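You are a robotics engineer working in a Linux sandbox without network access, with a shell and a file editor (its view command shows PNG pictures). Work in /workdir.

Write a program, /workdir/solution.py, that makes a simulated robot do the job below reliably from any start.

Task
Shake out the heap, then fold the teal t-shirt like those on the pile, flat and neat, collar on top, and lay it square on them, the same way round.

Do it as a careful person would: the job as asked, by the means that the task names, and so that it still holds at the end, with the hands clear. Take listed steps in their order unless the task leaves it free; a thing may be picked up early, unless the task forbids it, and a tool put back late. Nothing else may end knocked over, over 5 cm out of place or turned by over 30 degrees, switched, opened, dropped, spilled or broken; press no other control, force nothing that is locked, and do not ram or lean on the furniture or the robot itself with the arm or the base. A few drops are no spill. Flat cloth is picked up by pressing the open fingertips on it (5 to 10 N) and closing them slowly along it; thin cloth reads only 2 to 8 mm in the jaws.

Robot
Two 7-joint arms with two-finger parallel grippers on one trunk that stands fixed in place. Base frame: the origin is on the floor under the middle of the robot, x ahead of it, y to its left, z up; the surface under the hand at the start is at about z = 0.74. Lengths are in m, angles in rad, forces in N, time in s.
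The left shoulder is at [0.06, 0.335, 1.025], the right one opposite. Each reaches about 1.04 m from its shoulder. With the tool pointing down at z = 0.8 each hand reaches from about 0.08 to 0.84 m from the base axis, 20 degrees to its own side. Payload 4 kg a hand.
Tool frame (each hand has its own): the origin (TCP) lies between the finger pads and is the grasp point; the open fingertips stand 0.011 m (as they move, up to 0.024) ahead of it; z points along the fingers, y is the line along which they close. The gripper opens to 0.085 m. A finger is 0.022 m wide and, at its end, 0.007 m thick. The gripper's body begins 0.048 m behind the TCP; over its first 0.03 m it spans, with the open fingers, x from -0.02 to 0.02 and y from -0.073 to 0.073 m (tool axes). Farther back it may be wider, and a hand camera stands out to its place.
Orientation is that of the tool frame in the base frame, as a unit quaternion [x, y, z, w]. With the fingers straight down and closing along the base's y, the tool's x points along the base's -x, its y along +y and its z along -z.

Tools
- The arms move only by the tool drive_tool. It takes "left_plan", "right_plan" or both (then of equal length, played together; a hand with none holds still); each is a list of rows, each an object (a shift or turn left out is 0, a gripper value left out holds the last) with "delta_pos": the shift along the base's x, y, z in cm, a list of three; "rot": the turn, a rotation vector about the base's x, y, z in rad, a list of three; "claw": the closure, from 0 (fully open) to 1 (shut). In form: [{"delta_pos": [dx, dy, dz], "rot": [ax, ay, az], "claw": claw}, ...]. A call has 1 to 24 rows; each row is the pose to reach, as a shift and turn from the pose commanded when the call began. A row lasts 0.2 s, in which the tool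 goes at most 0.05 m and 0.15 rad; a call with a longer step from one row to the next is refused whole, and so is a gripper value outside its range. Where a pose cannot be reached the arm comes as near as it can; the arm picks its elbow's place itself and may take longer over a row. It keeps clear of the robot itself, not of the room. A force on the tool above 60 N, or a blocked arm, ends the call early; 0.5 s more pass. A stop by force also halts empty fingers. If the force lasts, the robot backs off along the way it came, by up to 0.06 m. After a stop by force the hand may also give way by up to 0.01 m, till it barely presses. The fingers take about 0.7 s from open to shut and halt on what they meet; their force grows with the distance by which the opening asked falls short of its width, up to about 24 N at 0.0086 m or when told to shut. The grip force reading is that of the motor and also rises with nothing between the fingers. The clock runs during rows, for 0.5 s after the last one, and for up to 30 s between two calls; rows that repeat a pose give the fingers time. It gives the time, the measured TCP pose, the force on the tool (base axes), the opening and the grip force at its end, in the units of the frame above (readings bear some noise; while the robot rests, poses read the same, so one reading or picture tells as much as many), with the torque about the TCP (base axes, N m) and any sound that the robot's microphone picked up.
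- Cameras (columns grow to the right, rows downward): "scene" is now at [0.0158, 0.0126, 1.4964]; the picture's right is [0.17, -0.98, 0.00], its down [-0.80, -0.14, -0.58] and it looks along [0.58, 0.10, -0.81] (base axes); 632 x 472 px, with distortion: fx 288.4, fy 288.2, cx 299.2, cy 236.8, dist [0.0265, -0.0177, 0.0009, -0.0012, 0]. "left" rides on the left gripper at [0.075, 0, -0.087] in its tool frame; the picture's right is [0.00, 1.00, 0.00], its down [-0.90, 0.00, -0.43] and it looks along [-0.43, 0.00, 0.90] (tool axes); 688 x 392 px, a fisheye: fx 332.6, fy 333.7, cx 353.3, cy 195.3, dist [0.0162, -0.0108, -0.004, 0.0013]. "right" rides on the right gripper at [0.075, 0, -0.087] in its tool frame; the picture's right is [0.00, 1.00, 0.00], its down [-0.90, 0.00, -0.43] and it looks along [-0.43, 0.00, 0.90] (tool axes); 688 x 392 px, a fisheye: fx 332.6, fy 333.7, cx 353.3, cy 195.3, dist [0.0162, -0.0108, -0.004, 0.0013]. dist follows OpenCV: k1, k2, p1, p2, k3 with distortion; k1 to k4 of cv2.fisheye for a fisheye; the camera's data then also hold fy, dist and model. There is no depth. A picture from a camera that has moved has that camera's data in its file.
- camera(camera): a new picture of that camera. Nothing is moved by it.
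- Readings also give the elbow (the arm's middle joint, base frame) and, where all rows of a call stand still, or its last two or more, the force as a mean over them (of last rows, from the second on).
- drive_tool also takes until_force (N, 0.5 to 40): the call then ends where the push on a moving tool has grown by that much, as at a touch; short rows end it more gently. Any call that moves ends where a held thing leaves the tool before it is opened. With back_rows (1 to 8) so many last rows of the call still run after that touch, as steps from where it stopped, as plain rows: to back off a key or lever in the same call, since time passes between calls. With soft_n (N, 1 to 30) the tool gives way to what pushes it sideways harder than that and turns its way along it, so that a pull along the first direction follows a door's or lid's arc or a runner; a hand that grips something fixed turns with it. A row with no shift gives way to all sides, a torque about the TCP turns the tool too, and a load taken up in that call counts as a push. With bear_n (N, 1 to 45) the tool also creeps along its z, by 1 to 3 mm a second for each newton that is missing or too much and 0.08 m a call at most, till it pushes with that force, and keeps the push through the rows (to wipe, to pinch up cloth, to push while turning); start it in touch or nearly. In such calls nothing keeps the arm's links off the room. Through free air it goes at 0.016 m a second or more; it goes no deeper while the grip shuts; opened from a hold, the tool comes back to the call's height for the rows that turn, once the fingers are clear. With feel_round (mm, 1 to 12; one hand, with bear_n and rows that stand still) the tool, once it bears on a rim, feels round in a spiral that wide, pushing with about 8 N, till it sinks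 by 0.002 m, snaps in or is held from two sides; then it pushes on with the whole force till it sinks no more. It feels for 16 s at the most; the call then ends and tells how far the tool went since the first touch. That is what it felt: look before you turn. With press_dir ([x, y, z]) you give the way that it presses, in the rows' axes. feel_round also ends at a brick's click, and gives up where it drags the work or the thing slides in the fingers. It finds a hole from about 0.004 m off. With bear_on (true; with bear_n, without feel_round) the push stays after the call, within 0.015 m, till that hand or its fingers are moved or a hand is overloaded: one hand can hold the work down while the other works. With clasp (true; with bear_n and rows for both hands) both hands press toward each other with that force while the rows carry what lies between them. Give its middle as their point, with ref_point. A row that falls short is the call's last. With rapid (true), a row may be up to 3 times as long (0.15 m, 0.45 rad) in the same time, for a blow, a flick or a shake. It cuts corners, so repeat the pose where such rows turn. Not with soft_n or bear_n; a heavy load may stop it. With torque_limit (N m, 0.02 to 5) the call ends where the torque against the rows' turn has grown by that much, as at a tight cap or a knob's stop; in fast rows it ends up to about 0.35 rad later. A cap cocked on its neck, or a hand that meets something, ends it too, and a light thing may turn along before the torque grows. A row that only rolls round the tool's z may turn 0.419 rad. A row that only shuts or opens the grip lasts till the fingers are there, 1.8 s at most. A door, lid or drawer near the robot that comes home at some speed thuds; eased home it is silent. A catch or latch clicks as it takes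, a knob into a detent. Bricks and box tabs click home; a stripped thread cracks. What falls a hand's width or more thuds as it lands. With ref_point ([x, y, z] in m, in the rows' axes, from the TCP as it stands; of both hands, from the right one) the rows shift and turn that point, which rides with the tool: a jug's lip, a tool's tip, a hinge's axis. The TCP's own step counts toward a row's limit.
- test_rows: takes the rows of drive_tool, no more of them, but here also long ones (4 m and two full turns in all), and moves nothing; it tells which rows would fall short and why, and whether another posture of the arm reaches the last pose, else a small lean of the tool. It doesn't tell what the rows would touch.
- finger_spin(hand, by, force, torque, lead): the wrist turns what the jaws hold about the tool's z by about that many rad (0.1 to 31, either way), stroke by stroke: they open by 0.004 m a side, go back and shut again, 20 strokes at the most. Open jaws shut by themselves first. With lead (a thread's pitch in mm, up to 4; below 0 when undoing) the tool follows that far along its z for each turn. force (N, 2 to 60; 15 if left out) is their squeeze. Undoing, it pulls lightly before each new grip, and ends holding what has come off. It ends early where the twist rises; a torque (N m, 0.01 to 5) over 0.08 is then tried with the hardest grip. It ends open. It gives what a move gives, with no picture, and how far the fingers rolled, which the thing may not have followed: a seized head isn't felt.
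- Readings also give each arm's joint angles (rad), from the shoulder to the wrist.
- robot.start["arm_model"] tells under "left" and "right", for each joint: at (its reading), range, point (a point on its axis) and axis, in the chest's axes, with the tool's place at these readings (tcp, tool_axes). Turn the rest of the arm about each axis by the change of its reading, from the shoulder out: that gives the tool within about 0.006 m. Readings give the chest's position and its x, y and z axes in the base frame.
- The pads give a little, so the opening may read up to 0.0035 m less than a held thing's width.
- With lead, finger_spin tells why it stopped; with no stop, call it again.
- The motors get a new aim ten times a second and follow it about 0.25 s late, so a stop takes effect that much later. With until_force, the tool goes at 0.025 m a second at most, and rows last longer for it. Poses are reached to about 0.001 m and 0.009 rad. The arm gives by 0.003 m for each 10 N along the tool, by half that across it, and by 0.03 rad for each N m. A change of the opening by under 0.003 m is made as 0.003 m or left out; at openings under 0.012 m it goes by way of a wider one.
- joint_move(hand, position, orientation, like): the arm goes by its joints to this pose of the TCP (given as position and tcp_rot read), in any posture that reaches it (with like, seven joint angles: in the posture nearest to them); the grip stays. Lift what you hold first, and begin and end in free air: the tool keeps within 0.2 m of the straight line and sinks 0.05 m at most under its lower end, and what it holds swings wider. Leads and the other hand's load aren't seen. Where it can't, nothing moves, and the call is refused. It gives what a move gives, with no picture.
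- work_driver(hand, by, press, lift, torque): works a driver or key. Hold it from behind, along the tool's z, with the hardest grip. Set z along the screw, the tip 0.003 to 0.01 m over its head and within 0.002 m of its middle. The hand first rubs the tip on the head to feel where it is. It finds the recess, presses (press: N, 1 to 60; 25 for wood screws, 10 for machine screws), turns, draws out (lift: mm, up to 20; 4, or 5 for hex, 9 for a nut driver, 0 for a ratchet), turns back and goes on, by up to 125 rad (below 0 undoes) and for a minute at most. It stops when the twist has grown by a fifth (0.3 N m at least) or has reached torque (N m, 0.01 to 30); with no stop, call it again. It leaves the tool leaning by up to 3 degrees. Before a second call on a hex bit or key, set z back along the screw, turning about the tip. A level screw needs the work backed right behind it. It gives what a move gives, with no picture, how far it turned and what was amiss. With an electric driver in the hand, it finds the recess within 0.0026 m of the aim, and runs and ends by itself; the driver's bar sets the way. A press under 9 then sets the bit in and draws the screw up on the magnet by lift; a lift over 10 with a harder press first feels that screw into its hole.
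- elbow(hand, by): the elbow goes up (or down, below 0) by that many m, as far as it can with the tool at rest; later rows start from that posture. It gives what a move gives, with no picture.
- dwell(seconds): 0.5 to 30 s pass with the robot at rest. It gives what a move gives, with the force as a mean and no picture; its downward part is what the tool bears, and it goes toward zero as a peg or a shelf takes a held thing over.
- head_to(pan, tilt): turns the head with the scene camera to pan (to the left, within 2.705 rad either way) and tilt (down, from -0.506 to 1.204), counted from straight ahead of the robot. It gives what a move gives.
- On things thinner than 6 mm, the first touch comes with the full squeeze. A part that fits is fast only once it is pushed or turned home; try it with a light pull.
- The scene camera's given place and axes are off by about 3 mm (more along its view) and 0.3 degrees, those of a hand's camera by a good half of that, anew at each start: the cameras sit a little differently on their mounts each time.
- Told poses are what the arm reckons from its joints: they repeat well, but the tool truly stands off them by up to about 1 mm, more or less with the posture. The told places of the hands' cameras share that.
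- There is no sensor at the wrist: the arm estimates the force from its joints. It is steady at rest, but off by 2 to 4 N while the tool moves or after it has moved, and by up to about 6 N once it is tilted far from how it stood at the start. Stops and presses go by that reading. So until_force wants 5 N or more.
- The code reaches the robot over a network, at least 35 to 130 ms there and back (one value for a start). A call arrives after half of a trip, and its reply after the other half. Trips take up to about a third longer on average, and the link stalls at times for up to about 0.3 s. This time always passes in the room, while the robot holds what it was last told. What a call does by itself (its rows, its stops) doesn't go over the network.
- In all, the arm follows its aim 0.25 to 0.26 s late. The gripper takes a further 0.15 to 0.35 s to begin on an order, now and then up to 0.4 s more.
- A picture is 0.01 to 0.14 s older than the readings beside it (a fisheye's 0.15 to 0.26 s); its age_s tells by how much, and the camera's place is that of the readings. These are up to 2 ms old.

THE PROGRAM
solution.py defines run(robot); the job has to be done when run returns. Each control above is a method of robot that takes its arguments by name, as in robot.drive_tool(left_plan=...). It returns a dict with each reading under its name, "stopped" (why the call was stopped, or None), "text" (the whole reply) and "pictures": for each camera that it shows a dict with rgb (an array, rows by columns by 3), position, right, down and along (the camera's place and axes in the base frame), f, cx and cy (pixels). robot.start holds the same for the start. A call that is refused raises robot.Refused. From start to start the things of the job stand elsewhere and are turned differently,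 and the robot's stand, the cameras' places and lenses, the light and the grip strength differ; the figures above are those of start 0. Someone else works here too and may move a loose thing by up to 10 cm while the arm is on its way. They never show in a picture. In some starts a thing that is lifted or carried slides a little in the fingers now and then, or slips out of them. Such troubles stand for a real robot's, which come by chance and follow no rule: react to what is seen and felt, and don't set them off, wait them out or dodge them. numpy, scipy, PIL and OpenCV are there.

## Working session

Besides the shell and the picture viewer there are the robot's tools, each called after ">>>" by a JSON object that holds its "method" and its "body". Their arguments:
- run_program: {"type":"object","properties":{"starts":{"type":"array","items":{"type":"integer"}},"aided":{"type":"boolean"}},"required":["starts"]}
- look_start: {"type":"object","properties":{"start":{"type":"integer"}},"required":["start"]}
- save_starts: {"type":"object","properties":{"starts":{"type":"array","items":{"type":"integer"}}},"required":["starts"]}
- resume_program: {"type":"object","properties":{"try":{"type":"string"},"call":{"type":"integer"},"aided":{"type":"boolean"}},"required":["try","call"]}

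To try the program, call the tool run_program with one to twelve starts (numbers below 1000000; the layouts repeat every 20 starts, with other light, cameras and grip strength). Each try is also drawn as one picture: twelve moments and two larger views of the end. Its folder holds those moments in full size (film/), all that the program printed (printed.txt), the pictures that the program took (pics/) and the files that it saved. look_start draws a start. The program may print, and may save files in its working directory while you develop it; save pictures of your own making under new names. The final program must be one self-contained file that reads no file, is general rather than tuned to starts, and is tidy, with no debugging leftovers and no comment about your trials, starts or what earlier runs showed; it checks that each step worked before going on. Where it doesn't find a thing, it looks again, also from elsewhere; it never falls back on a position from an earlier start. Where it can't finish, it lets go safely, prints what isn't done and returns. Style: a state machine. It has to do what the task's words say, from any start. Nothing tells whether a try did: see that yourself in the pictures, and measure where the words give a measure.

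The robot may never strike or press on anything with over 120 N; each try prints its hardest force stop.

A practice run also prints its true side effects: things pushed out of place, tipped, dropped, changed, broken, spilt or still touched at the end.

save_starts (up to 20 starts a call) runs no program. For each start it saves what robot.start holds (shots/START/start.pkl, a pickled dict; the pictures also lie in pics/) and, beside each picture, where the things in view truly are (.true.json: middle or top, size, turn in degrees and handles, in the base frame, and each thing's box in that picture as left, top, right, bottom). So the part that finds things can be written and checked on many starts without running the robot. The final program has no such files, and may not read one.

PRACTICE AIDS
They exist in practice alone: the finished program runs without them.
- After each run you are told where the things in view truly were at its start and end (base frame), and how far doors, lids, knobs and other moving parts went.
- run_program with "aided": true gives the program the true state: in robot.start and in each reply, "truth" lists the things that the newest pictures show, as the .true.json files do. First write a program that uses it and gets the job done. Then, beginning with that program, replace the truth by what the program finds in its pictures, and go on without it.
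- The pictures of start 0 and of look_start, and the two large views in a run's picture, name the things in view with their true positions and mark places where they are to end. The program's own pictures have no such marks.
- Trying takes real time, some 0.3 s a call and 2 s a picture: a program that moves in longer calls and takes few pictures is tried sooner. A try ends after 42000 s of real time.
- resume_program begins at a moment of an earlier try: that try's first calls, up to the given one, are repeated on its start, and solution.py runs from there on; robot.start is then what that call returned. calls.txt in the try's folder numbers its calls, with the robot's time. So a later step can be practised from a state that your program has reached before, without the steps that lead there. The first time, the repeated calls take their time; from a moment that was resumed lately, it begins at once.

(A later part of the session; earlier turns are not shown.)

View /workdir/pics/sheet0.png

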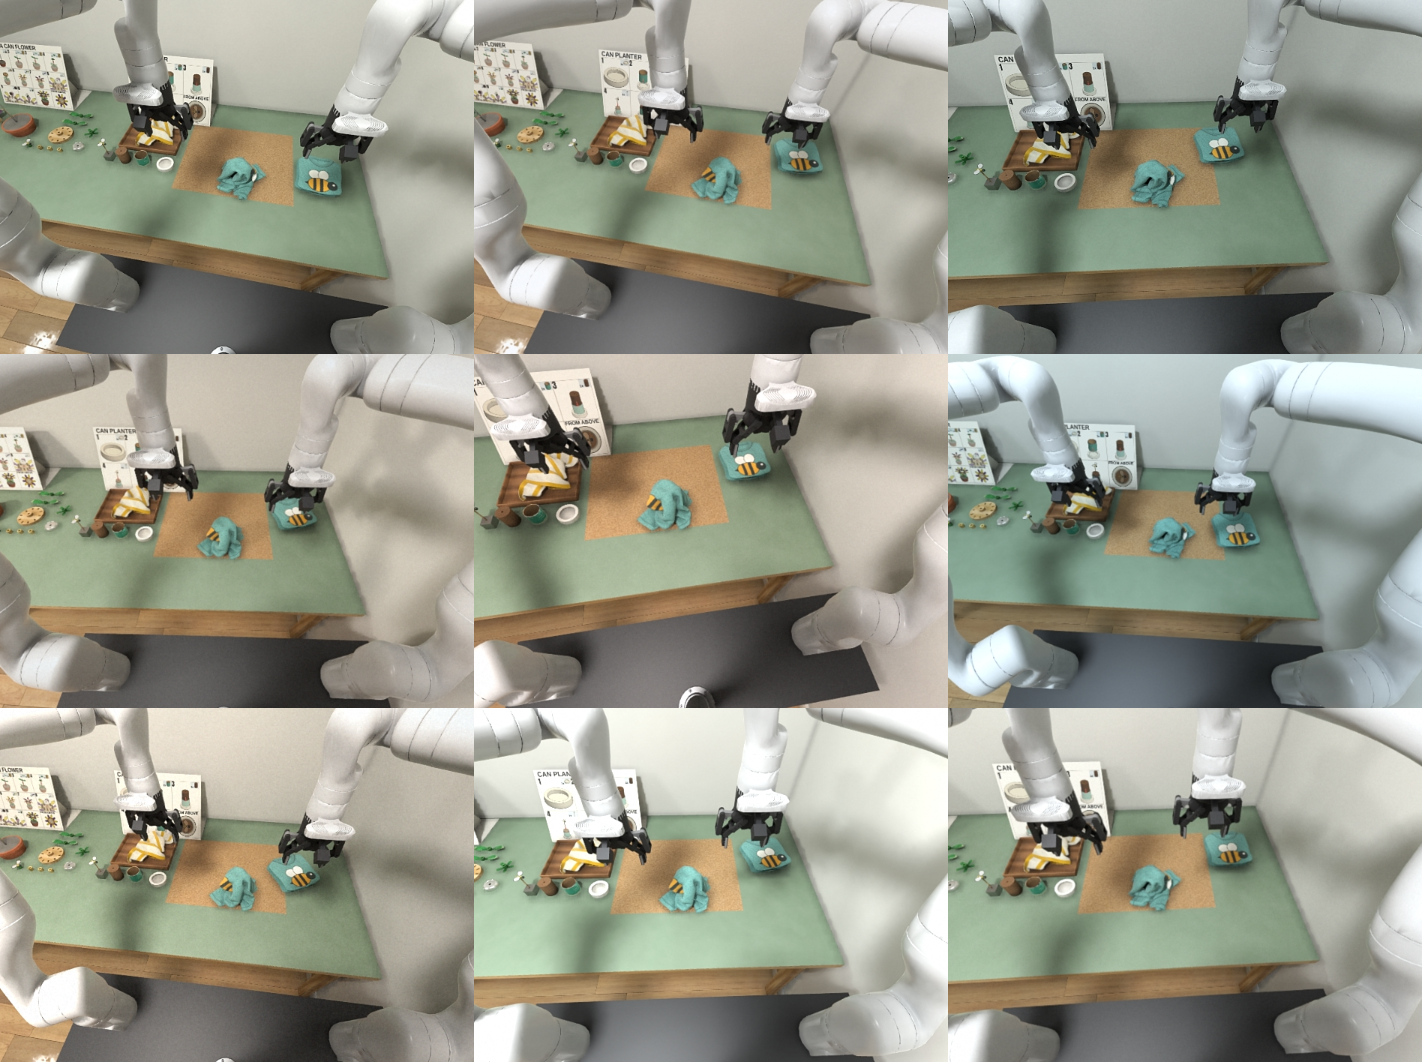

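```bash
mkdir -p /workdir/dev && cd /workdir && cat > dev/geo.py <<'E'
import numpy as np, cv2, json, pickle
def load_pic(png):
    d=json.load(open(png[:-4]+'.json'))
    d={k:(np.array(v) if isinstance(v,list) else v) for k,v in d.items()}
    d['rgb']=cv2.imread(png)[:,:,::-1].copy()
    return d
def project(pic,P):
    P=np.asarray(P,float); sh=P.shape[:-1]
    d=P.reshape(-1,3)-np.asarray(pic['position'])
    x=d@np.asarray(pic['right']); y=d@np.asarray(pic['down']); z=d@np.asarray(pic['along'])
    k=np.asarray(pic['dist'])
    if pic['model']=='fisheye':
        r=np.hypot(x,y)+1e-12; th=np.arctan2(r,z); t2=th*th
        td=th*(1+t2*(k[0]+t2*(k[1]+t2*(k[2]+t2*k[3]))))
        u=td*x/r; v=td*y/r
        bad=th>1.4
    else:
        bad=z<1e-3; z=np.maximum(z,1e-3); a=x/z; b=y/z; r2=a*a+b*b
        bad|=r2>2.6
        q=1+r2*(k[0]+r2*(k[1]+r2*k[4]))
        u=a*q+2*k[2]*a*b+k[3]*(r2+2*a*a); v=b*q+k[2]*(r2+2*b*b)+2*k[3]*a*b
    uv=np.stack([pic['f']*u+pic['cx'],pic['fy']*v+pic['cy']],-1)
    uv[bad]=-1e4
    return uv.reshape(sh+(2,))
def ortho(pic,z=0.742,x0=0.2,x1=1.0,y0=-0.55,y1=0.55,res=0.001):
    xs=np.arange(x1,x0,-res); ys=np.arange(y1,y0,-res)
    X,Y=np.meshgrid(xs,ys,indexing='ij')
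    uv=project(pic,np.stack([X,Y,np.full_like(X,z)],-1)).astype(np.float32)
    return cv2.remap(pic['rgb'],uv[...,0],uv[...,1],cv2.INTER_CUBIC)
def grid(im,x1,y1,res,step=0.1):
    im=im.copy(); H,W=im.shape[:2]
    for x in np.arange(-1,2,step):
        r=int(round((x1-x)/res))
        if 0<=r<H:
            im[r,::3]=(255,255,0); cv2.putText(im,'%.2f'%x,(2,r-2),0,0.4,(255,0,0),1)
    for y in np.arange(-1,2,step):
        c=int(round((y1-y)/res))
        if 0<=c<W:
            im[::3,c]=(255,255,0); cv2.putText(im,'%.2f'%y,(c+2,12),0,0.4,(255,0,0),1)
    return im
def save(name,rgb): cv2.imwrite(name,np.ascontiguousarray(rgb[:,:,::-1]))
E
python3 - <<'E'
import sys; sys.path.insert(0,'/workdir/dev')
from geo import *
p=load_pic('/workdir/shots/0/pics/000_right.png')
a=grid(ortho(p,x0=0.15,x1=1.05,y0=-0.6,y1=0.6),1.05,0.6,0.001)
save('/workdir/pics/o.png',a)
p=load_pic('/workdir/shots/8/pics/000_scene.png')
a=grid(ortho(p,x0=0.15,x1=1.05,y0=-0.6,y1=0.6),1.05,0.6,0.001)
save('/workdir/pics/o2.png',a)
E
```

```text
(no output)
```

View /workdir/pics/o.png

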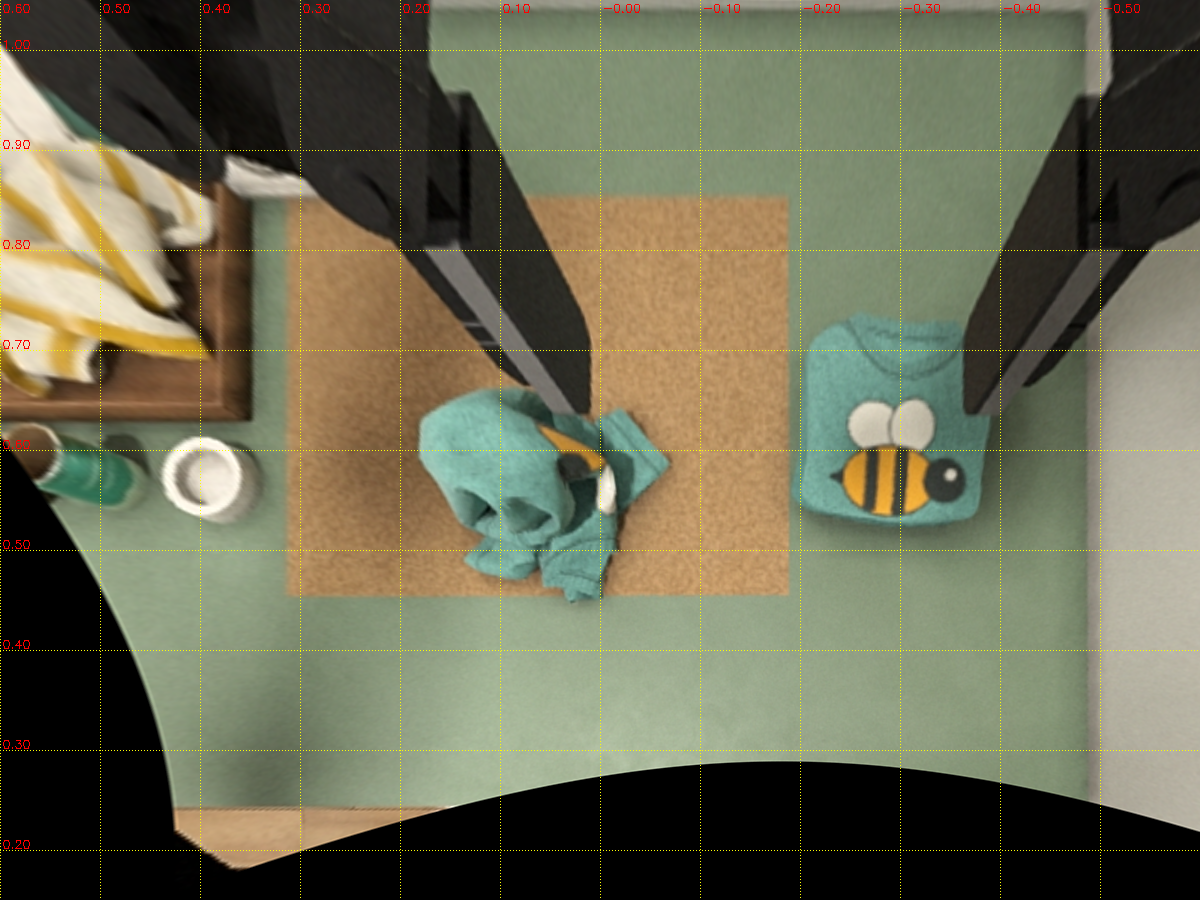

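View /workdir/pics/o2.png

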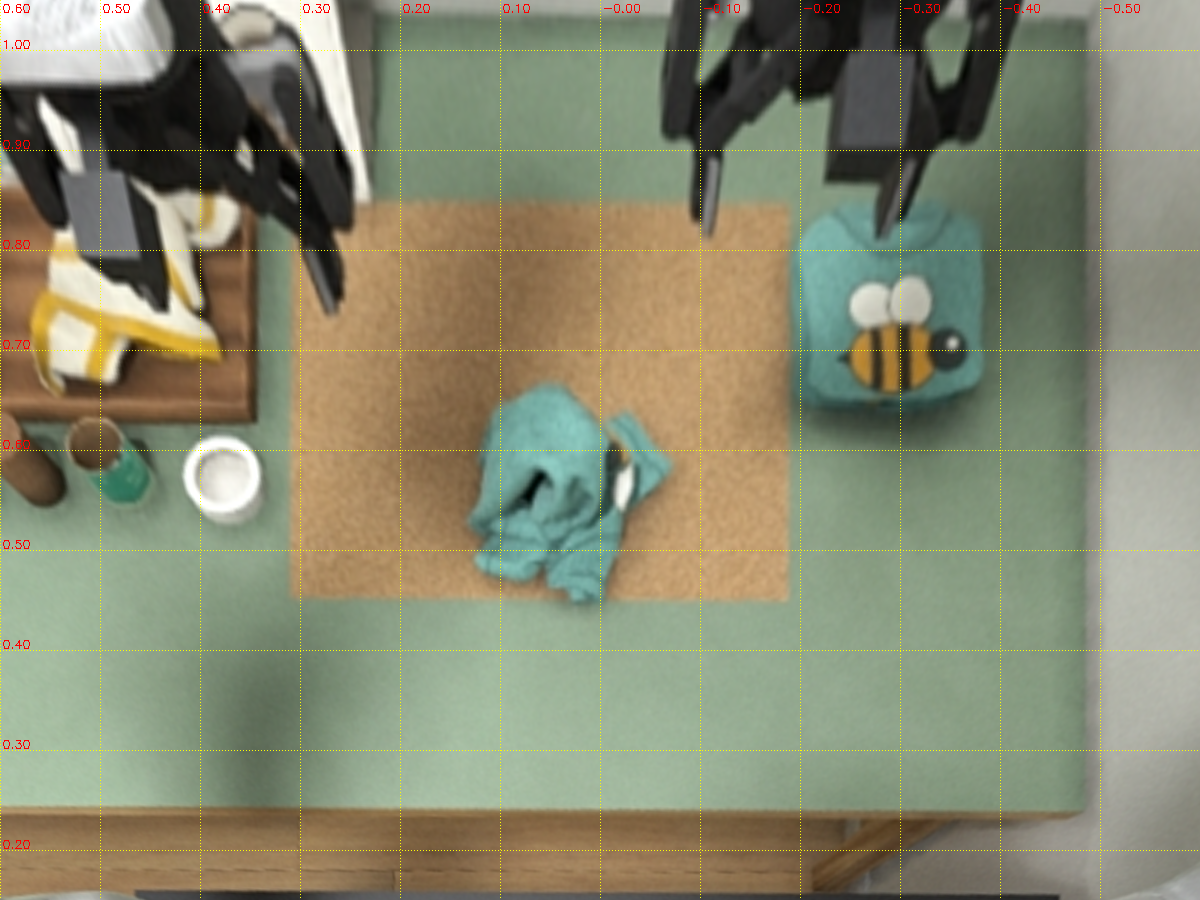

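```bash
cd /workdir && cat > dev/base.py <<'E'
import numpy as np, cv2, time, json
from scipy.spatial.transform import Rotation as Rot, Slerp

DOWN = Rot.from_quat([0, 1, 0, 0])
def down(yaw=0.0, pitch=0.0, roll=0.0):
    """pitch>0: fingers point forward (+x before yaw)"""
    return Rot.from_euler('z', yaw) * Rot.from_euler('y', -pitch) * Rot.from_euler('x', roll) * DOWN

class Bot:
    def __init__(s, robot):
        s.r = robot; s.last = robot.start
    def pos(s, h): return np.array(s.last[h + '_position'])
    def rot(s, h): return Rot.from_quat(s.last[h + '_tcp_rot'])
    def note(s, rep, tag=''):
        s.last = rep
        print('%s t=%.1f' % (tag, rep['time']), 'stop', rep['stopped'], *['%s p%s F%s o%.4f g%.1f' % (h[0], np.round(rep[h+'_position'], 3), np.round(rep[h+'_force'], 1), rep[h+'_opening'], rep[h+'_gripper_force']) for h in ('left', 'right')], 'real %.0f' % (time.time() - T0))
        for t in rep.get('truth', []) or []:
            if isinstance(t, dict) and t['name'].startswith('teal'): print('   ', t)
        return rep
    def path(s, ways, step=0.045, turn=0.14, hold=0, tag='', **kw):
        """ways: {hand: [(pos, rot, claw), ...]}, equal lengths"""
        hands = list(ways); n = len(ways[hands[0]])
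        cur = {h: (s.pos(h), s.rot(h)) for h in hands}; base = dict(cur)
        rows = {h: [] for h in hands}
        for i in range(n):
            tg = {}; m = 1
            for h in hands:
                w = tuple(ways[h][i]) + (None, None)
                p = cur[h][0] if w[0] is None else np.array(w[0], float); R = cur[h][1] if w[1] is None else w[1]
                tg[h] = (p, R, w[2])
                m = max(m, int(np.ceil(np.linalg.norm(p - cur[h][0]) / step)), int(np.ceil((R * cur[h][1].inv()).magnitude() / turn)))
            for h in hands:
                p, R, c = tg[h]; rv = (R * cur[h][1].inv()).as_rotvec()
                for k in range(1, m + 1):
                    rows[h].append((cur[h][0] + (p - cur[h][0]) * k / m, Rot.from_rotvec(rv * k / m) * cur[h][1], c))
                cur[h] = (p, R)
        for h in hands: rows[h] += [rows[h][-1]] * hold
        N = len(rows[hands[0]])
        for a in range(0, N, 24):
            plans = {}
            for h in hands:
                pl = []
                for p, R, c in rows[h][a:a + 24]:
                    d = {'delta_pos': [float(v) for v in (p - base[h][0]) * 100], 'rot': [float(v) for v in (R * base[h][1].inv()).as_rotvec()]}
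                    if c is not None: d['claw'] = float(c)
                    pl.append(d)
                plans[h + '_plan'] = pl; base[h] = rows[h][a:a + 24][-1][:2]
            rep = s.note(s.r.drive_tool(**plans, **kw), tag)
            if rep['stopped']: print(rep['text'][:400]); break
        return rep
    def go(s, h, p=None, R=None, c=None, **kw): return s.path({h: [(p, R, c)]}, **kw)
    def both(s, l, r, **kw): return s.path({'left': [l], 'right': [r]}, **kw)
    def pic(s, cam):
        rep = s.r.camera(camera=cam)
        for t in rep.get('truth', []) or []:
            if isinstance(t, dict) and t['name'].startswith('teal'): print('   ', t)
        return rep['pictures'][cam]
T0 = time.time()
E
cat > dev/e1.py <<'E'
def run(robot):
    import os
    print(os.getcwd(), os.listdir('.'))
    b = Bot(robot)
    rep = b.both(([0.50, 0.04, 0.95], down(), 0), ([0.55, -0.29, 0.92], down(), 0))
    print(rep.keys(), rep['pictures'].keys() if 'pictures' in rep else None)
    print(rep['text'])
    b.pic('left'); b.pic('right')
    b.go('right', [0.35, -0.35, 1.05], down())
    b.go('left', [0.57, 0.05, 0.90], down())
    b.pic('left')
    b.go('left', [0.57, 0.05, 0.80], down())
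    b.pic('scene')
    b.go('left', c=1, hold=2)
    b.go('left', [0.50, 0.05, 1.25], down())
    b.pic('scene')
    b.go('right', [0.45, -0.30, 1.0], down(np.pi/2, 1.0))
    b.pic('right')
    b.pic('scene')
E
cat dev/base.py dev/e1.py > solution.py
```

```text
(no output)
```

>>> {"method": "run_program", "body": {"starts": [0], "aided": true}}

```text
start 0: the program ran to its end; ended at 15 s after 14 calls; force stops 0; side effects: shirt is still touched; picture: runs/002_start0/film.png
truly, at the start (base frame, m): teal t-shirt middle [0.549, 0.041, 0.774], its own corners (two of the hem, then the upper outer ends) [[0.645, 0.072, 0.743], [0.553, 0.076, 0.741], [0.48, 0.113, 0.744], [0.583, -0.054, 0.741]], the middle of its top edge [0.454, 0.001, 0.751], 23% lying open; folded teal t-shirt middle [0.616, -0.29, 0.77], turned -95.0 degrees; folded teal t-shirt middle [0.622, -0.286, 0.75], turned -98.0 degrees; pot saucer middle [0.567, 0.37, 0.749], turned -90.0 degrees
truly, at the end (base frame, m): teal t-shirt middle [0.496, 0.043, 1.119], its own corners (two of the hem, then the upper outer ends) [[0.558, 0.085, 1.085], [0.488, 0.074, 1.111], [0.415, 0.029, 0.98], [0.565, 0.018, 1.003]], the middle of its top edge [0.505, 0.056, 1.036], 13% lying open; folded teal t-shirt middle [0.616, -0.29, 0.77], turned -95.0 degrees; folded teal t-shirt middle [0.622, -0.286, 0.75], turned -98.0 degrees
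]}
 t=14.2 stop None l p[0.506 0.05  1.201] F[ 1.4 -0.8 -1. ] o0.0070 g20.0 r p[ 0.35  -0.351  1.05 ] F[-1.8 -0.7  0.4] o0.0850 g0.1 real 162
    {'name': 'teal t-shirt', 'centre': [0.497, 0.045, 1.12], 'corners': [[0.407, 0.057, 1.035], [0.398, 0.04, 0.991], [0.603, 0.029, 1.066], [0.56, 0.104, 1.129]], 'top_z': 1.242, 'own_corners': [[0.562, 0.089, 1.088], [0.493, 0.078, 1.113], [0.412, 0.038, 0.983], [0.566, 0.019, 1.003]], 'lies_open': 0.13, 'neck': [0.506, 0.056, 1.036]}
    {'name': 'teal t-shirt', 'centre': [0.497, 0.045, 1.119], 'corners': [[0.409, 0.058, 1.034], [0.398, 0.041, 0.99], [0.603, 0.028, 1.066], [0.56, 0.104, 1.128]], 'top_z': 1.242, 'own_corners': [[0.561, 0.089, 1.087], [0.493, 0.078, 1.112], [0.412, 0.038, 0.982], [0.566, 0.019, 1.003]], 'lies_open': 0.13, 'neck': [0.506, 0.056, 1.036]}
 t=15.3 stop stopped in row 3 (right hand): the arm was blocked (upper arm on something outside); the commanded pose is now the measured one l p[0.505 0.05  1.201] F[ 0.9  2.5 -0.8] o0.0070 g20.4 r p[ 0.359 -0.349  1.046] F[-0.5 -1.3  0.1] o0.0850 g0.0 real 186
    {'name': 'teal t-shirt', 'centre': [0.496, 0.043, 1.119], 'corners': [[0.412, 0.052, 1.032], [0.427, 0.011, 1.001], [0.601, 0.027, 1.066], [0.56, 0.1, 1.125]], 'top_z': 1.242, 'own_corners': [[0.561, 0.082, 1.086], [0.488, 0.075, 1.111], [0.415, 0.03, 0.981], [0.565, 0.015, 1.004]], 'lies_open': 0.14, 'neck': [0.506, 0.055, 1.037]}
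time: 15.3
left_position: [0.5053, 0.0497, 1.2014]
left_tcp_rot: [-0.002, 1.0, -0.002, 0.002]
left_force: [0.9, 2.5, -0.8]
left_torque: [-0.39, 0.12, -0.06]
left_opening: 0.007
left_gripper_force: 20.4
left_joint angles: [0.557, 0.63, -0.014, 0.461, 0.009, 2.049, 2.574]
left_elbow: [0.2731, 0.2042, 1.365]
right_position: [0.3589, -0.3487, 1.0457]
right_tcp_rot: [-0.06, 0.998, 0.019, 0.031]
right_f
    {'name': 'teal t-shirt', 'centre': [0.496, 0.043, 1.119], 'corners': [[0.413, 0.052, 1.033], [0.427, 0.011, 1.001], [0.602, 0.024, 1.067], [0.56, 0.1, 1.125]], 'top_z': 1.242, 'own_corners': [[0.563, 0.081, 1.086], [0.489, 0.074, 1.111], [0.415, 0.03, 0.981], [0.565, 0.016, 1.003]], 'lies_open': 0.14, 'neck': [0.506, 0.055, 1.037]}
    {'name': 'teal t-shirt', 'centre': [0.496, 0.043, 1.119], 'corners': [[0.415, 0.055, 1.039], [0.427, 0.01, 1.001], [0.605, 0.025, 1.074], [0.558, 0.101, 1.124]], 'top_z': 1.242, 'own_corners': [[0.558, 0.084, 1.084], [0.488, 0.074, 1.111], [0.415, 0.029, 0.98], [0.565, 0.018, 1.004]], 'lies_open': 0.13, 'neck': [0.505, 0.055, 1.036]}
```

```bash
cd /workdir && ls -R runs | head -80 && cut -c1-330 runs/002_start0/printed.txt | grep -v "'name'" ; cat runs/002_start0/calls.txt | cut -c1-200
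```

```text
runs:
002_start0

runs/002_start0:
calls.txt
film
film.png
pics
printed.txt
solution.py

runs/002_start0/film:
00_0s.png
01_5s.png
02_5s.png
03_8s.png
04_8s.png
05_14s.png
06_14s.png
07_14s.png
08_14s.png
09_15s.png
10_15s.png
11_15s.png

runs/002_start0/pics:
000_left.json
000_left.png
000_right.json
000_right.png
000_scene.json
000_scene.png
002_left.json
002_left.png
003_right.json
003_right.png
007_left.json
007_left.png
009_scene.json
009_scene.png
013_scene.json
013_scene.png
015_right.json
015_right.png
016_scene.json
016_scene.png
/workdir/runs/002_start0 ['.link', 'solution.py', 'printed.txt', 'pics']
 t=2.9 stop stopped in row 6 (right hand): the arm was blocked (upper arm on something outside); the commanded pose is now the measured one l p[0.499 0.042 0.951] F[ 0.9 -0.3 -1. ] o0.0850 g0.1 r p[ 0.55  -0.284  0.933] F[-0.5  0.5  1. ] o0.0850 g0.0 real 2
time: 2.9
left_position: [0.4988, 0.0416, 0.9509]
left_tcp_rot: [0.0, 1.0, 0.002, -0.003]
left_force: [0.9, -0.3, -1.0]
left_torque: [-0.15, 0.16, -0.08]
left_opening: 0.085
left_gripper_force: 0.1
left_joint angles: [0.37, 0.623, -0.365, 1.34, 0.222, 1.225, 2.391]
left_elbow: [0.2891, 0.247, 1.3679]
right_position: [0.5504, -0.2836, 0.9331]
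right_tcp_rot: [-0.006, 1.0, -0.007, 0.011]
right_force:
dict_keys(['stopped', 'text', 'time', 'left_position', 'left_tcp_rot', 'left_force', 'left_torque', 'left_opening', 'left_gripper_force', 'left_joint angles', 'left_elbow', 'right_position', 'right_tcp_rot', 'right_force', 'right_torque', 'right_opening', 'right_gripper_force', 'right_joint angles', 'right_elbow', "left joints a
time: 2.9
left_position: [0.4988, 0.0416, 0.9509]
left_tcp_rot: [0.0, 1.0, 0.002, -0.003]
left_force: [0.9, -0.3, -1.0]
left_torque: [-0.15, 0.16, -0.08]
left_opening: 0.085
left_gripper_force: 0.1
left_joint angles: [0.37, 0.623, -0.365, 1.34, 0.222, 1.225, 2.391]
left_elbow: [0.2891, 0.247, 1.3679]
right_position: [0.5504, -0.2836, 0.9331]
right_tcp_rot: [-0.006, 1.0, -0.007, 0.011]
right_force: [-0.5, 0.5, 1.0]
right_torque: [-0.18, -0.16, -0.01]
right_opening: 0.085
right_gripper_force: 0.0
right_joint angles: [-0.367, 0.654, -0.791, 1.518, 0.513, 1.162, 2.632]
right_elbow: [0.293, -0.4272, 1.3611]
left joints allow a turn about the tool's z of: [1.222, -6.283]
right joints allow a turn about the tool's z of: [6.283, -0.873]
the right upper arm leant on something, up to 56 N
chest position: [0.0002, -0.0, 1.0249]
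chest axes: [[1.0, 0.0, 0.0], [0.0, 1.0, 0.0], [0.0, 0.0, 1.0]]
head pan, tilt: [0.175, 0.946]
hardest press of base, trunk or arm so far: 53 N
stops so far: 1
stopped in row 6 (right hand): the arm was blocked (upper arm on something outside); the commanded pose is now the measured one
 t=5.2 stop None l p[0.499 0.042 0.951] F[ 1.   0.6 -1.9] o0.0850 g0.1 r p[ 0.35  -0.351  1.05 ] F[-0.3  0.5 -1.3] o0.0850 g0.1 real 6
 t=6.3 stop None l p[0.57 0.05 0.9 ] F[1.5 2.2 1.1] o0.0850 g0.0 r p[ 0.35  -0.351  1.05 ] F[-0.1  1.1 -0.8] o0.0850 g0.1 real 7
 t=7.5 stop None l p[0.57  0.049 0.8  ] F[1.1 1.5 0.6] o0.0850 g0.0 r p[ 0.35  -0.351  1.05 ] F[0.5 0.7 0.1] o0.0850 g0.1 real 18
 t=10.7 stop None l p[0.57  0.05  0.801] F[0.1 1.2 0.4] o0.0070 g20.6 r p[ 0.35  -0.351  1.05 ] F[0.6 0.8 0. ] o0.0850 g0.0 real 79
 t=14.2 stop None l p[0.506 0.05  1.201] F[ 1.4 -0.8 -1. ] o0.0070 g20.0 r p[ 0.35  -0.351  1.05 ] F[-1.8 -0.7  0.4] o0.0850 g0.1 real 162
 t=15.3 stop stopped in row 3 (right hand): the arm was blocked (upper arm on something outside); the commanded pose is now the measured one l p[0.505 0.05  1.201] F[ 0.9  2.5 -0.8] o0.0070 g20.4 r p[ 0.359 -0.349  1.046] F[-0.5 -1.3  0.1] o0.0850 g0.0 real 186
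time: 15.3
left_position: [0.5053, 0.0497, 1.2014]
left_tcp_rot: [-0.002, 1.0, -0.002, 0.002]
left_force: [0.9, 2.5, -0.8]
left_torque: [-0.39, 0.12, -0.06]
left_opening: 0.007
left_gripper_force: 20.4
left_joint angles: [0.557, 0.63, -0.014, 0.461, 0.009, 2.049, 2.574]
left_elbow: [0.2731, 0.2042, 1.365]
right_position: [0.3589, -0.3487, 1.0457]
right_tcp_rot: [-0.06, 0.998, 0.019, 0.031]
right_f
1 2.9 s drive_tool
2 2.9 s camera
3 3.0 s camera
4 5.2 s drive_tool
5 6.3 s drive_tool
6 6.4 s camera
7 7.5 s drive_tool
8 7.6 s camera
9 10.7 s drive_tool
10 14.2 s drive_tool
11 14.3 s camera
12 15.3 s drive_tool
13 15.4 s camera
14 15.4 s camera
```

View /workdir/runs/002_start0/film.png

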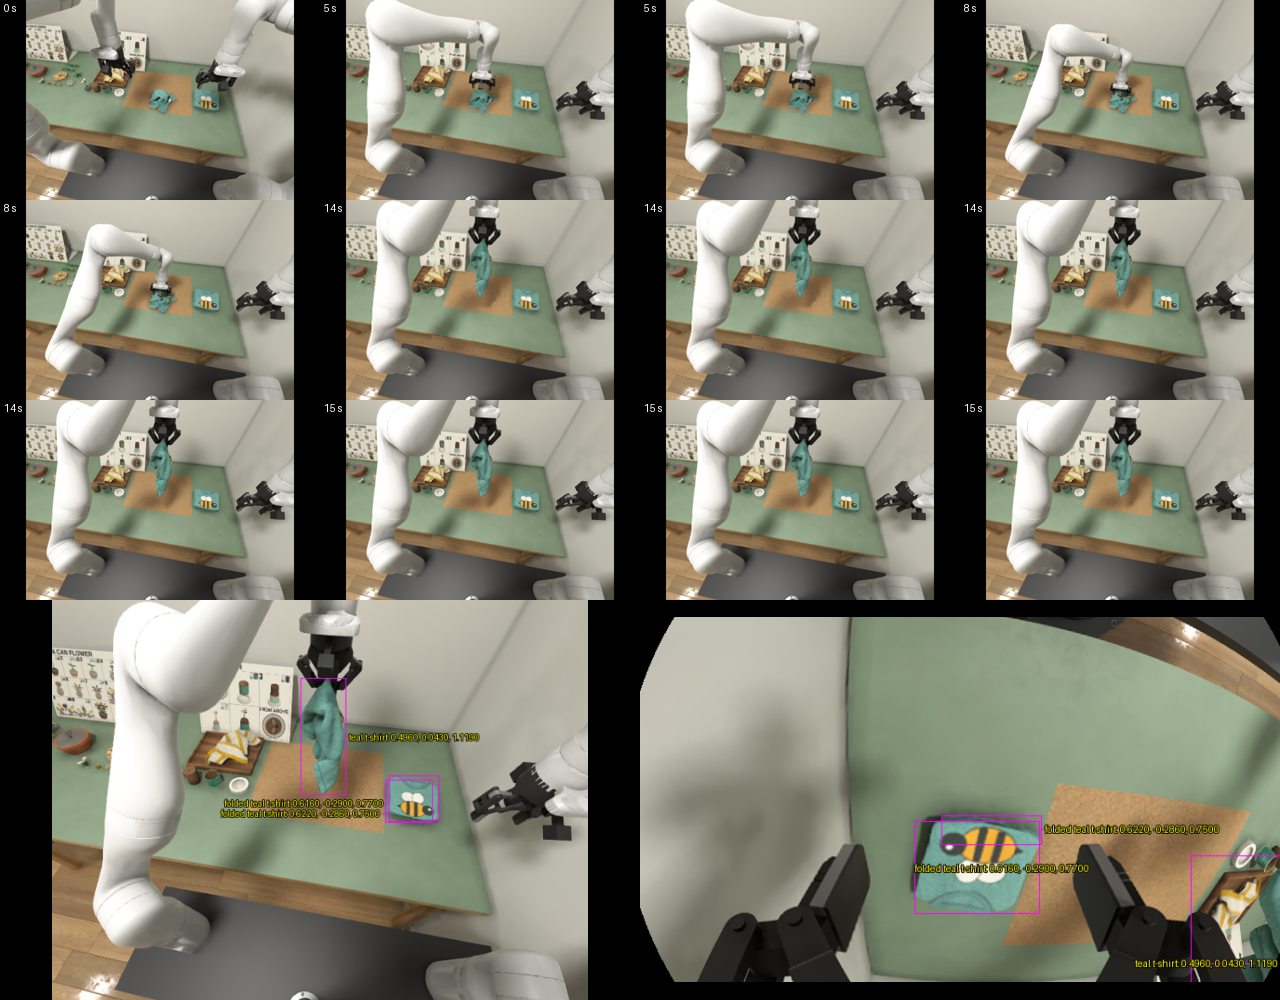

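```bash
cd /workdir && python3 - <<'E'
import cv2, numpy as np
d='runs/002_start0/pics/'
a=[cv2.resize(cv2.imread(d+n),None,fx=2,fy=2,interpolation=cv2.INTER_CUBIC) for n in ['002_left.png','003_right.png']]
cv2.imwrite('pics/a.png',np.vstack(a))
E
```

```text
(no output)
```

View /workdir/pics/a.png

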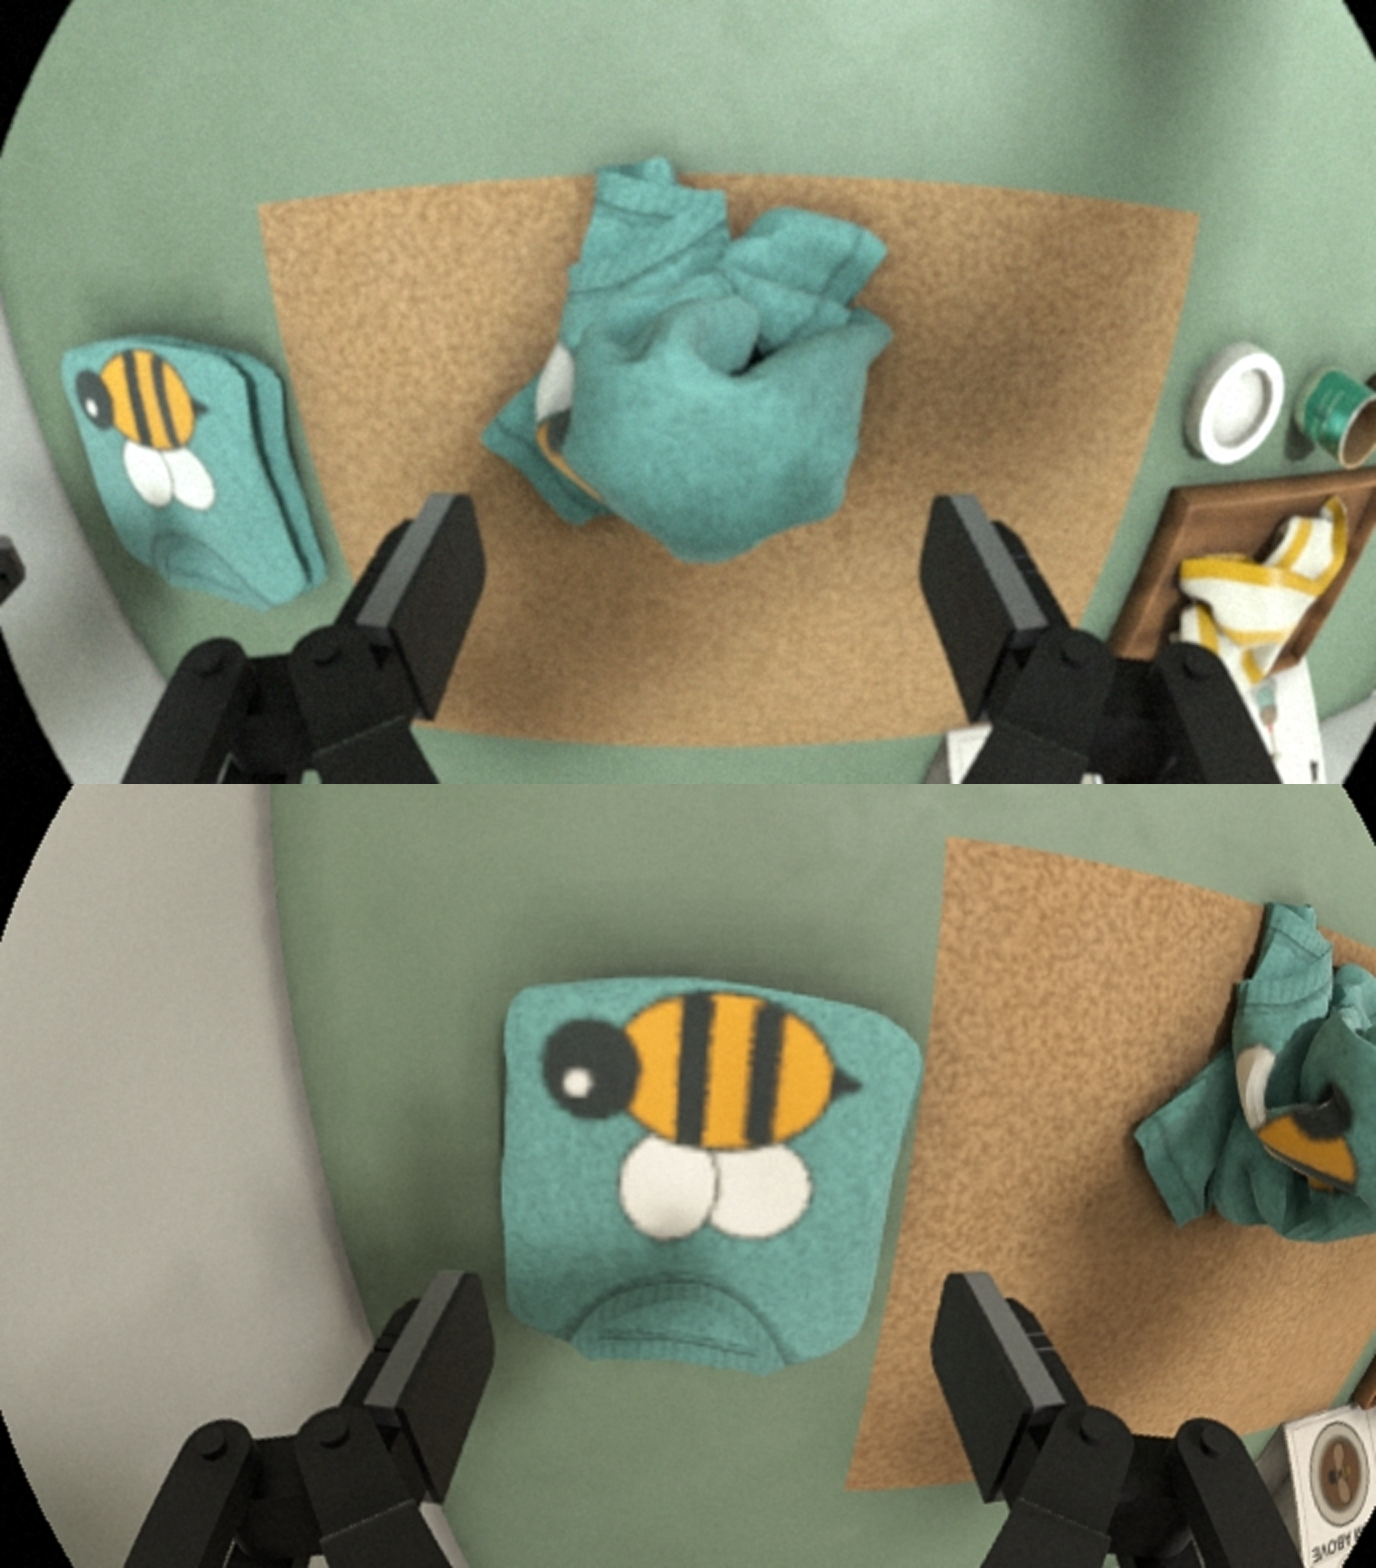

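```bash
cd /workdir && which gcc g++ cc clang; python3 -c "import numba" ; python3 -c "import torch"; python3 -c "import sklearn"; python3 -c "import matplotlib"; cat > dev/kin.py <<'E'
import numpy as np
from scipy.spatial.transform import Rotation as Rot
class Arm:
    def __init__(s, start, hand):
        m = start['arm_model'][hand]
        s.at = np.array(m['at']); s.lim = np.array(m['range']); s.pt = np.array(m['point']) + np.array(start['chest position'])
        s.ax = np.array(m['axis']); s.ax /= np.linalg.norm(s.ax, axis=1)[:, None]
        s.tcp = np.array(m['tcp']) + np.array(start['chest position']); s.R0 = np.array(m['tool_axes']).T
    def fk(s, q):
        R = np.eye(3); t = np.zeros(3); P = []; A = []
        for i in range(7):
            p = R @ s.pt[i] + t; a = R @ s.ax[i]; P.append(p); A.append(a)
            Q = Rot.from_rotvec(a * (q[i] - s.at[i])).as_matrix()
            R = Q @ R; t = Q @ (t - p) + p
        return R @ s.tcp + t, R @ s.R0, np.array(P), np.array(A)
    def jac(s, q):
        p, R, P, A = s.fk(q)
        return np.vstack([np.cross(A, p - P).T, A.T]), p, R, P
    def ik(s, q, pos, rot, elbow_y=None, it=60):
        q = np.array(q, float)
        for _ in range(it):
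            J, p, R, P = s.jac(q)
            e = np.r_[pos - p, Rot.from_matrix(rot @ R.T).as_rotvec()]
            if elbow_y is not None:
                A = J[3:].T
                row = np.r_[np.cross(A[:3], P[3] - P[:3])[:, 1], np.zeros(4)]
                J = np.vstack([J, row]); e = np.r_[e, elbow_y - P[3][1]]
            d = J.T @ np.linalg.solve(J @ J.T + 1e-4 * np.eye(len(e)), e)
            q = np.clip(q + d * min(1, 0.3 / (np.abs(d).max() + 1e-9)), s.lim[:, 0], s.lim[:, 1])
            if np.abs(e).max() < 1e-4: break
        return q, np.abs(e).max()
E
python3 - <<'E'
import sys,pickle; sys.path.insert(0,'/workdir/dev')
from kin import *
from base import down
np.set_printoptions(precision=3,suppress=True,linewidth=160)
s=pickle.load(open('/workdir/shots/0/start.pkl','rb'))
a=Arm(s,'right')
p,R,P,A=a.fk([-0.367, 0.654, -0.791, 1.518, 0.513, 1.162, 2.632]); print(p,P)
# min-norm prediction
q=a.at.copy(); p0=a.fk(q)[0]
for k in range(1,11):
    q,e=a.ik(q,p0+(np.array([0.5504,-0.2836,0.9331])-p0)*k/10,down().as_matrix())
print('minnorm',q,a.fk(q)[2][3])
l=Arm(s,'left'); q=l.at.copy(); p0=l.fk(q)[0]
for k in range(1,11):
    q,e=l.ik(q,p0+(np.array([0.4988,0.0416,0.9509])-p0)*k/10,down().as_matrix())
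print('minnorm L',q,l.fk(q)[2][3], 'actual [0.37, 0.623, -0.365, 1.34, 0.222, 1.225, 2.391]')
for i in range(20):
    s=pickle.load(open(f'/workdir/shots/{i}/start.pkl','rb')); print(i,s['left_joint angles'],s['right_joint angles'],s['right_elbow'])
E
```

```text
[ 0.551 -0.284  0.934] [[ 0.06  -0.33   0.896]
 [ 0.058 -0.335  1.025]
 [ 0.175 -0.387  1.192]
 [ 0.293 -0.427  1.362]
 [ 0.459 -0.328  1.284]
 [ 0.544 -0.28   1.243]
 [ 0.548 -0.282  1.076]]
minnorm [-0.404  0.694 -0.866  1.496  0.549  1.207  2.597] [ 0.301 -0.441  1.351]
minnorm L [ 0.377  0.616 -0.353  1.351  0.215  1.212  2.396] [0.287 0.247 1.37 ] actual [0.37, 0.623, -0.365, 1.34, 0.222, 1.225, 2.391]
0 [0.003, 0.11, -0.325, 1.546, 0.035, 1.491, 2.813] [-0.358, 0.344, -1.037, 1.518, 0.297, 1.447, 2.452] [0.1848, -0.386, 1.4231]
1 [-0.005, 0.309, -0.627, 1.435, 0.18, 1.457, 2.52] [-0.01, 0.541, -0.646, 1.306, 0.319, 1.396, 2.52] [0.273, -0.3391, 1.3882]
2 [-0.246, 0.415, -0.682, 1.503, 0.267, 1.318, 2.681] [-0.199, 0.485, -0.792, 1.349, 0.342, 1.443, 2.564] [0.247, -0.3751, 1.399]
3 [0.103, 0.272, -0.466, 1.368, 0.122, 1.527, 2.583] [-0.182, 0.314, -0.813, 1.499, 0.227, 1.426, 2.499] [0.182, -0.3598, 1.4258]
4 [-0.506, 0.588, -1.229, 1.454, 0.552, 1.482, 2.426] [-0.435, 0.304, -1.077, 1.466, 0.267, 1.529, 2.506] [0.166, -0.3891, 1.428]
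5 [-0.709, 0.492, -1.23, 1.587, 0.468, 1.4, 2.573] [0.136, 0.391, -0.559, 1.452, 0.208, 1.358, 2.436] [0.2171, -0.315, 1.4149]
6 [-0.429, 0.421, -0.934, 1.412, 0.337, 1.475, 2.648] [-0.113, 0.323, -0.754, 1.484, 0.222, 1.422, 2.494] [0.1881, -0.3521, 1.4249]
7 [-0.136, 0.297, -0.73, 1.536, 0.201, 1.386, 2.532] [0.094, 0.328, -0.562, 1.335, 0.173, 1.527, 2.501] [0.193, -0.3239, 1.4241]
8 [-0.079, 0.216, -0.569, 1.485, 0.117, 1.475, 2.649] [0.291, 0.351, -0.36, 1.243, 0.12, 1.569, 2.512] [0.1979, -0.295, 1.4209]
9 [-0.546, 0.717, -1.325, 1.37, 0.691, 1.564, 2.431] [-0.01, 0.374, -0.716, 1.442, 0.244, 1.417, 2.433] [0.209, -0.338, 1.4178]
10 [-0.091, 0.227, -0.607, 1.442, 0.131, 1.513, 2.63] [0.11, 0.382, -0.597, 1.407, 0.215, 1.417, 2.435] [0.213, -0.3201, 1.4169]
11 [-0.288, 0.538, -0.963, 1.368, 0.436, 1.456, 2.487] [0.211, 0.358, -0.457, 1.328, 0.155, 1.492, 2.485] [0.2019, -0.3062, 1.42]
12 [-0.148, 0.375, -0.482, 1.567, 0.18, 1.244, 2.779] [0.0, 0.358, -0.686, 1.438, 0.225, 1.424, 2.454] [0.204, -0.337, 1.42]
13 [-0.096, 0.291, -0.358, 1.422, 0.101, 1.445, 2.88] [-0.15, 0.314, -0.775, 1.513, 0.22, 1.405, 2.505] [0.1829, -0.356, 1.426]
14 [-0.496, 0.742, -1.246, 1.398, 0.698, 1.484, 2.423] [-0.072, 0.321, -0.728, 1.41, 0.211, 1.491, 2.496] [0.1881, -0.3459, 1.4251]
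15 [-0.176, 0.565, -0.85, 1.391, 0.424, 1.374, 2.464] [0.021, 0.372, -0.663, 1.492, 0.234, 1.356, 2.445] [0.2089, -0.3341, 1.418]
16 [-0.127, 0.22, -0.628, 1.484, 0.129, 1.48, 2.641] [-0.178, 0.316, -0.84, 1.4, 0.232, 1.527, 2.494] [0.1829, -0.3601, 1.4259]
17 [2.327, -0.764, 1.356, 1.517, 0.759, 1.759, 2.267] [0.101, 0.386, -0.588, 1.475, 0.216, 1.346, 2.438] [0.215, -0.3209, 1.4159]
18 [-0.138, 0.314, -0.421, 1.496, 0.129, 1.36, 2.85] [-0.363, 0.499, -0.948, 1.456, 0.405, 1.393, 2.543] [0.2409, -0.407, 1.3969]
19 [-0.553, 0.428, -1.353, 1.501, 0.417, 1.545, 2.347] [-0.023, 0.326, -0.649, 1.513, 0.201, 1.368, 2.501] [0.191, -0.34, 1.4251]which: no gcc in (/usr/local/sbin:/usr/local/bin:/usr/sbin:/usr/bin:/sbin:/bin)
which: no g++ in (/usr/local/sbin:/usr/local/bin:/usr/sbin:/usr/bin:/sbin:/bin)
which: no cc in (/usr/local/sbin:/usr/local/bin:/usr/sbin:/usr/bin:/sbin:/bin)
which: no clang in (/usr/local/sbin:/usr/local/bin:/usr/sbin:/usr/bin:/sbin:/bin)
Traceback (most recent call last):
  File "<string>", line 1, in <module>
    import numba
ModuleNotFoundError: No module named 'numba'
Traceback (most recent call last):
  File "<string>", line 1, in <module>
    import torch
ModuleNotFoundError: No module named 'torch'
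Traceback (most recent call last):
  File "<string>", line 1, in <module>
    import sklearn
ModuleNotFoundError: No module named 'sklearn'
Traceback (most recent call last):
  File "<string>", line 1, in <module>
    import matplotlib
ModuleNotFoundError: No module named 'matplotlib'
```

```bash
cd /workdir && python3 - <<'E'
import sys,pickle; sys.path.insert(0,'/workdir/dev')
from kin import *
from base import down
np.set_printoptions(precision=2,suppress=True,linewidth=160)
s=pickle.load(open('/workdir/shots/0/start.pkl','rb'))
a=Arm(s,'right'); l=Arm(s,'left')
for ey in (-0.32,-0.28,-0.24):
    q,e=a.ik(a.at,np.array([0.45,-0.2,1.0]),down().as_matrix(),ey); print('R',ey,q,e,a.fk(q)[2][3])
q,e=l.ik(l.at,np.array([0.45,0.2,1.0]),down().as_matrix(),0.3); print('L',q,e)
q0,e=a.ik(a.at,np.array([0.45,-0.2,1.0]),down().as_matrix(),-0.28)
for pitch in (0,0.4,0.8,1.2,1.57):
    for x in (0.3,0.4,0.5,0.6,0.7,0.8):
        row=[]
        for z in (0.77,0.9,1.0,1.1,1.2,1.3,1.4,1.5):
            q=q0.copy()
            for k in range(1,7):
                q,e=a.ik(q,np.array([0.45,-0.2,1.0])+(np.array([x,-0.15,z])-[0.45,-0.2,1.0])*k/6,down(0,pitch*k/6).as_matrix(),it=15)
            row.append('%5.2f'%a.fk(q)[2][3][1] if e<2e-3 else '  -  ')
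        print(pitch,x,*row)
E
```

```text
R -0.32 [ 0.13  0.3  -0.26  1.66  0.08  1.19  2.74] 5.7553527690815905e-05 [ 0.18 -0.32  1.43]
R -0.28 [ 0.47  0.29  0.2   1.68 -0.06  1.19  2.89] 2.1605646457478755e-06 [ 0.17 -0.28  1.43]
R -0.24 [ 0.78  0.32  0.62  1.69 -0.19  1.2   3.03] 4.180518682894707e-07 [ 0.16 -0.24  1.42]
L [ 0.3   0.29 -0.03  1.67  0.01  1.18  2.81] 1.3159933151540848e-07
0 0.3 -0.19 -0.28 -0.32 -0.34 -0.34   -     -     -  
0 0.4 -0.20 -0.25 -0.28 -0.29 -0.29   -     -     -  
0 0.5 -0.20 -0.23 -0.25 -0.26 -0.25   -     -     -  
0 0.6 -0.20 -0.22 -0.23 -0.23   -     -     -     -  
0 0.7 -0.21 -0.22 -0.23   -     -     -     -     -  
0 0.8   -     -     -     -     -     -     -     -  
0.4 0.3   -   -0.30 -0.38 -0.40 -0.40 -0.38   -     -  
0.4 0.4 -0.11 -0.26 -0.32 -0.35 -0.35 -0.33   -     -  
0.4 0.5 -0.15 -0.23 -0.28 -0.30 -0.30 -0.28   -     -  
0.4 0.6 -0.18 -0.22 -0.24 -0.26 -0.26 -0.24   -     -  
0.4 0.7 -0.19 -0.21 -0.23 -0.23 -0.23   -     -     -  
0.4 0.8 -0.20 -0.21 -0.22   -     -     -     -     -  
0.8 0.3   -     -   -0.36 -0.43 -0.44 -0.43 -0.40   -  
0.8 0.4   -     -   -0.33 -0.39 -0.40 -0.40 -0.37 -0.28
0.8 0.5  0.01 -0.04 -0.28 -0.34 -0.36 -0.35 -0.32   -  
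0.8 0.6 -0.05 -0.11 -0.20 -0.28 -0.30 -0.30 -0.27   -  
0.8 0.7 -0.10 -0.15 -0.20 -0.24 -0.26 -0.25   -     -  
0.8 0.8 -0.14 -0.17 -0.20 -0.22 -0.23   -     -     -  
1.2 0.3   -     -     -   -0.36 -0.44 -0.45 -0.44 -0.41
1.2 0.4   -     -     -   -0.35 -0.41 -0.42 -0.42 -0.39
1.2 0.5  0.09   -   -0.20 -0.32 -0.37 -0.38 -0.38 -0.36
1.2 0.6  0.07  0.07 -0.17 -0.26 -0.32 -0.34 -0.33 -0.30
1.2 0.7  0.02  0.01 -0.01 -0.05 -0.23 -0.28 -0.28 -0.25
1.2 0.8 -0.04 -0.05 -0.07 -0.12 -0.19 -0.23 -0.24   -  
1.57 0.3  0.08   -     -     -   -0.35 -0.43 -0.45 -0.44
1.57 0.4  0.08   -     -     -   -0.34 -0.40 -0.42 -0.42
1.57 0.5 -0.03  0.03   -     -   -0.32 -0.37 -0.39 -0.39
1.57 0.6  0.06  0.07 -0.08 -0.18 -0.27 -0.33 -0.35 -0.34
1.57 0.7  0.05  0.07  0.08 -0.16 -0.22 -0.27 -0.29 -0.29
1.57 0.8  0.01  0.03  0.03  0.03  0.01 -0.03 -0.18 -0.24
```

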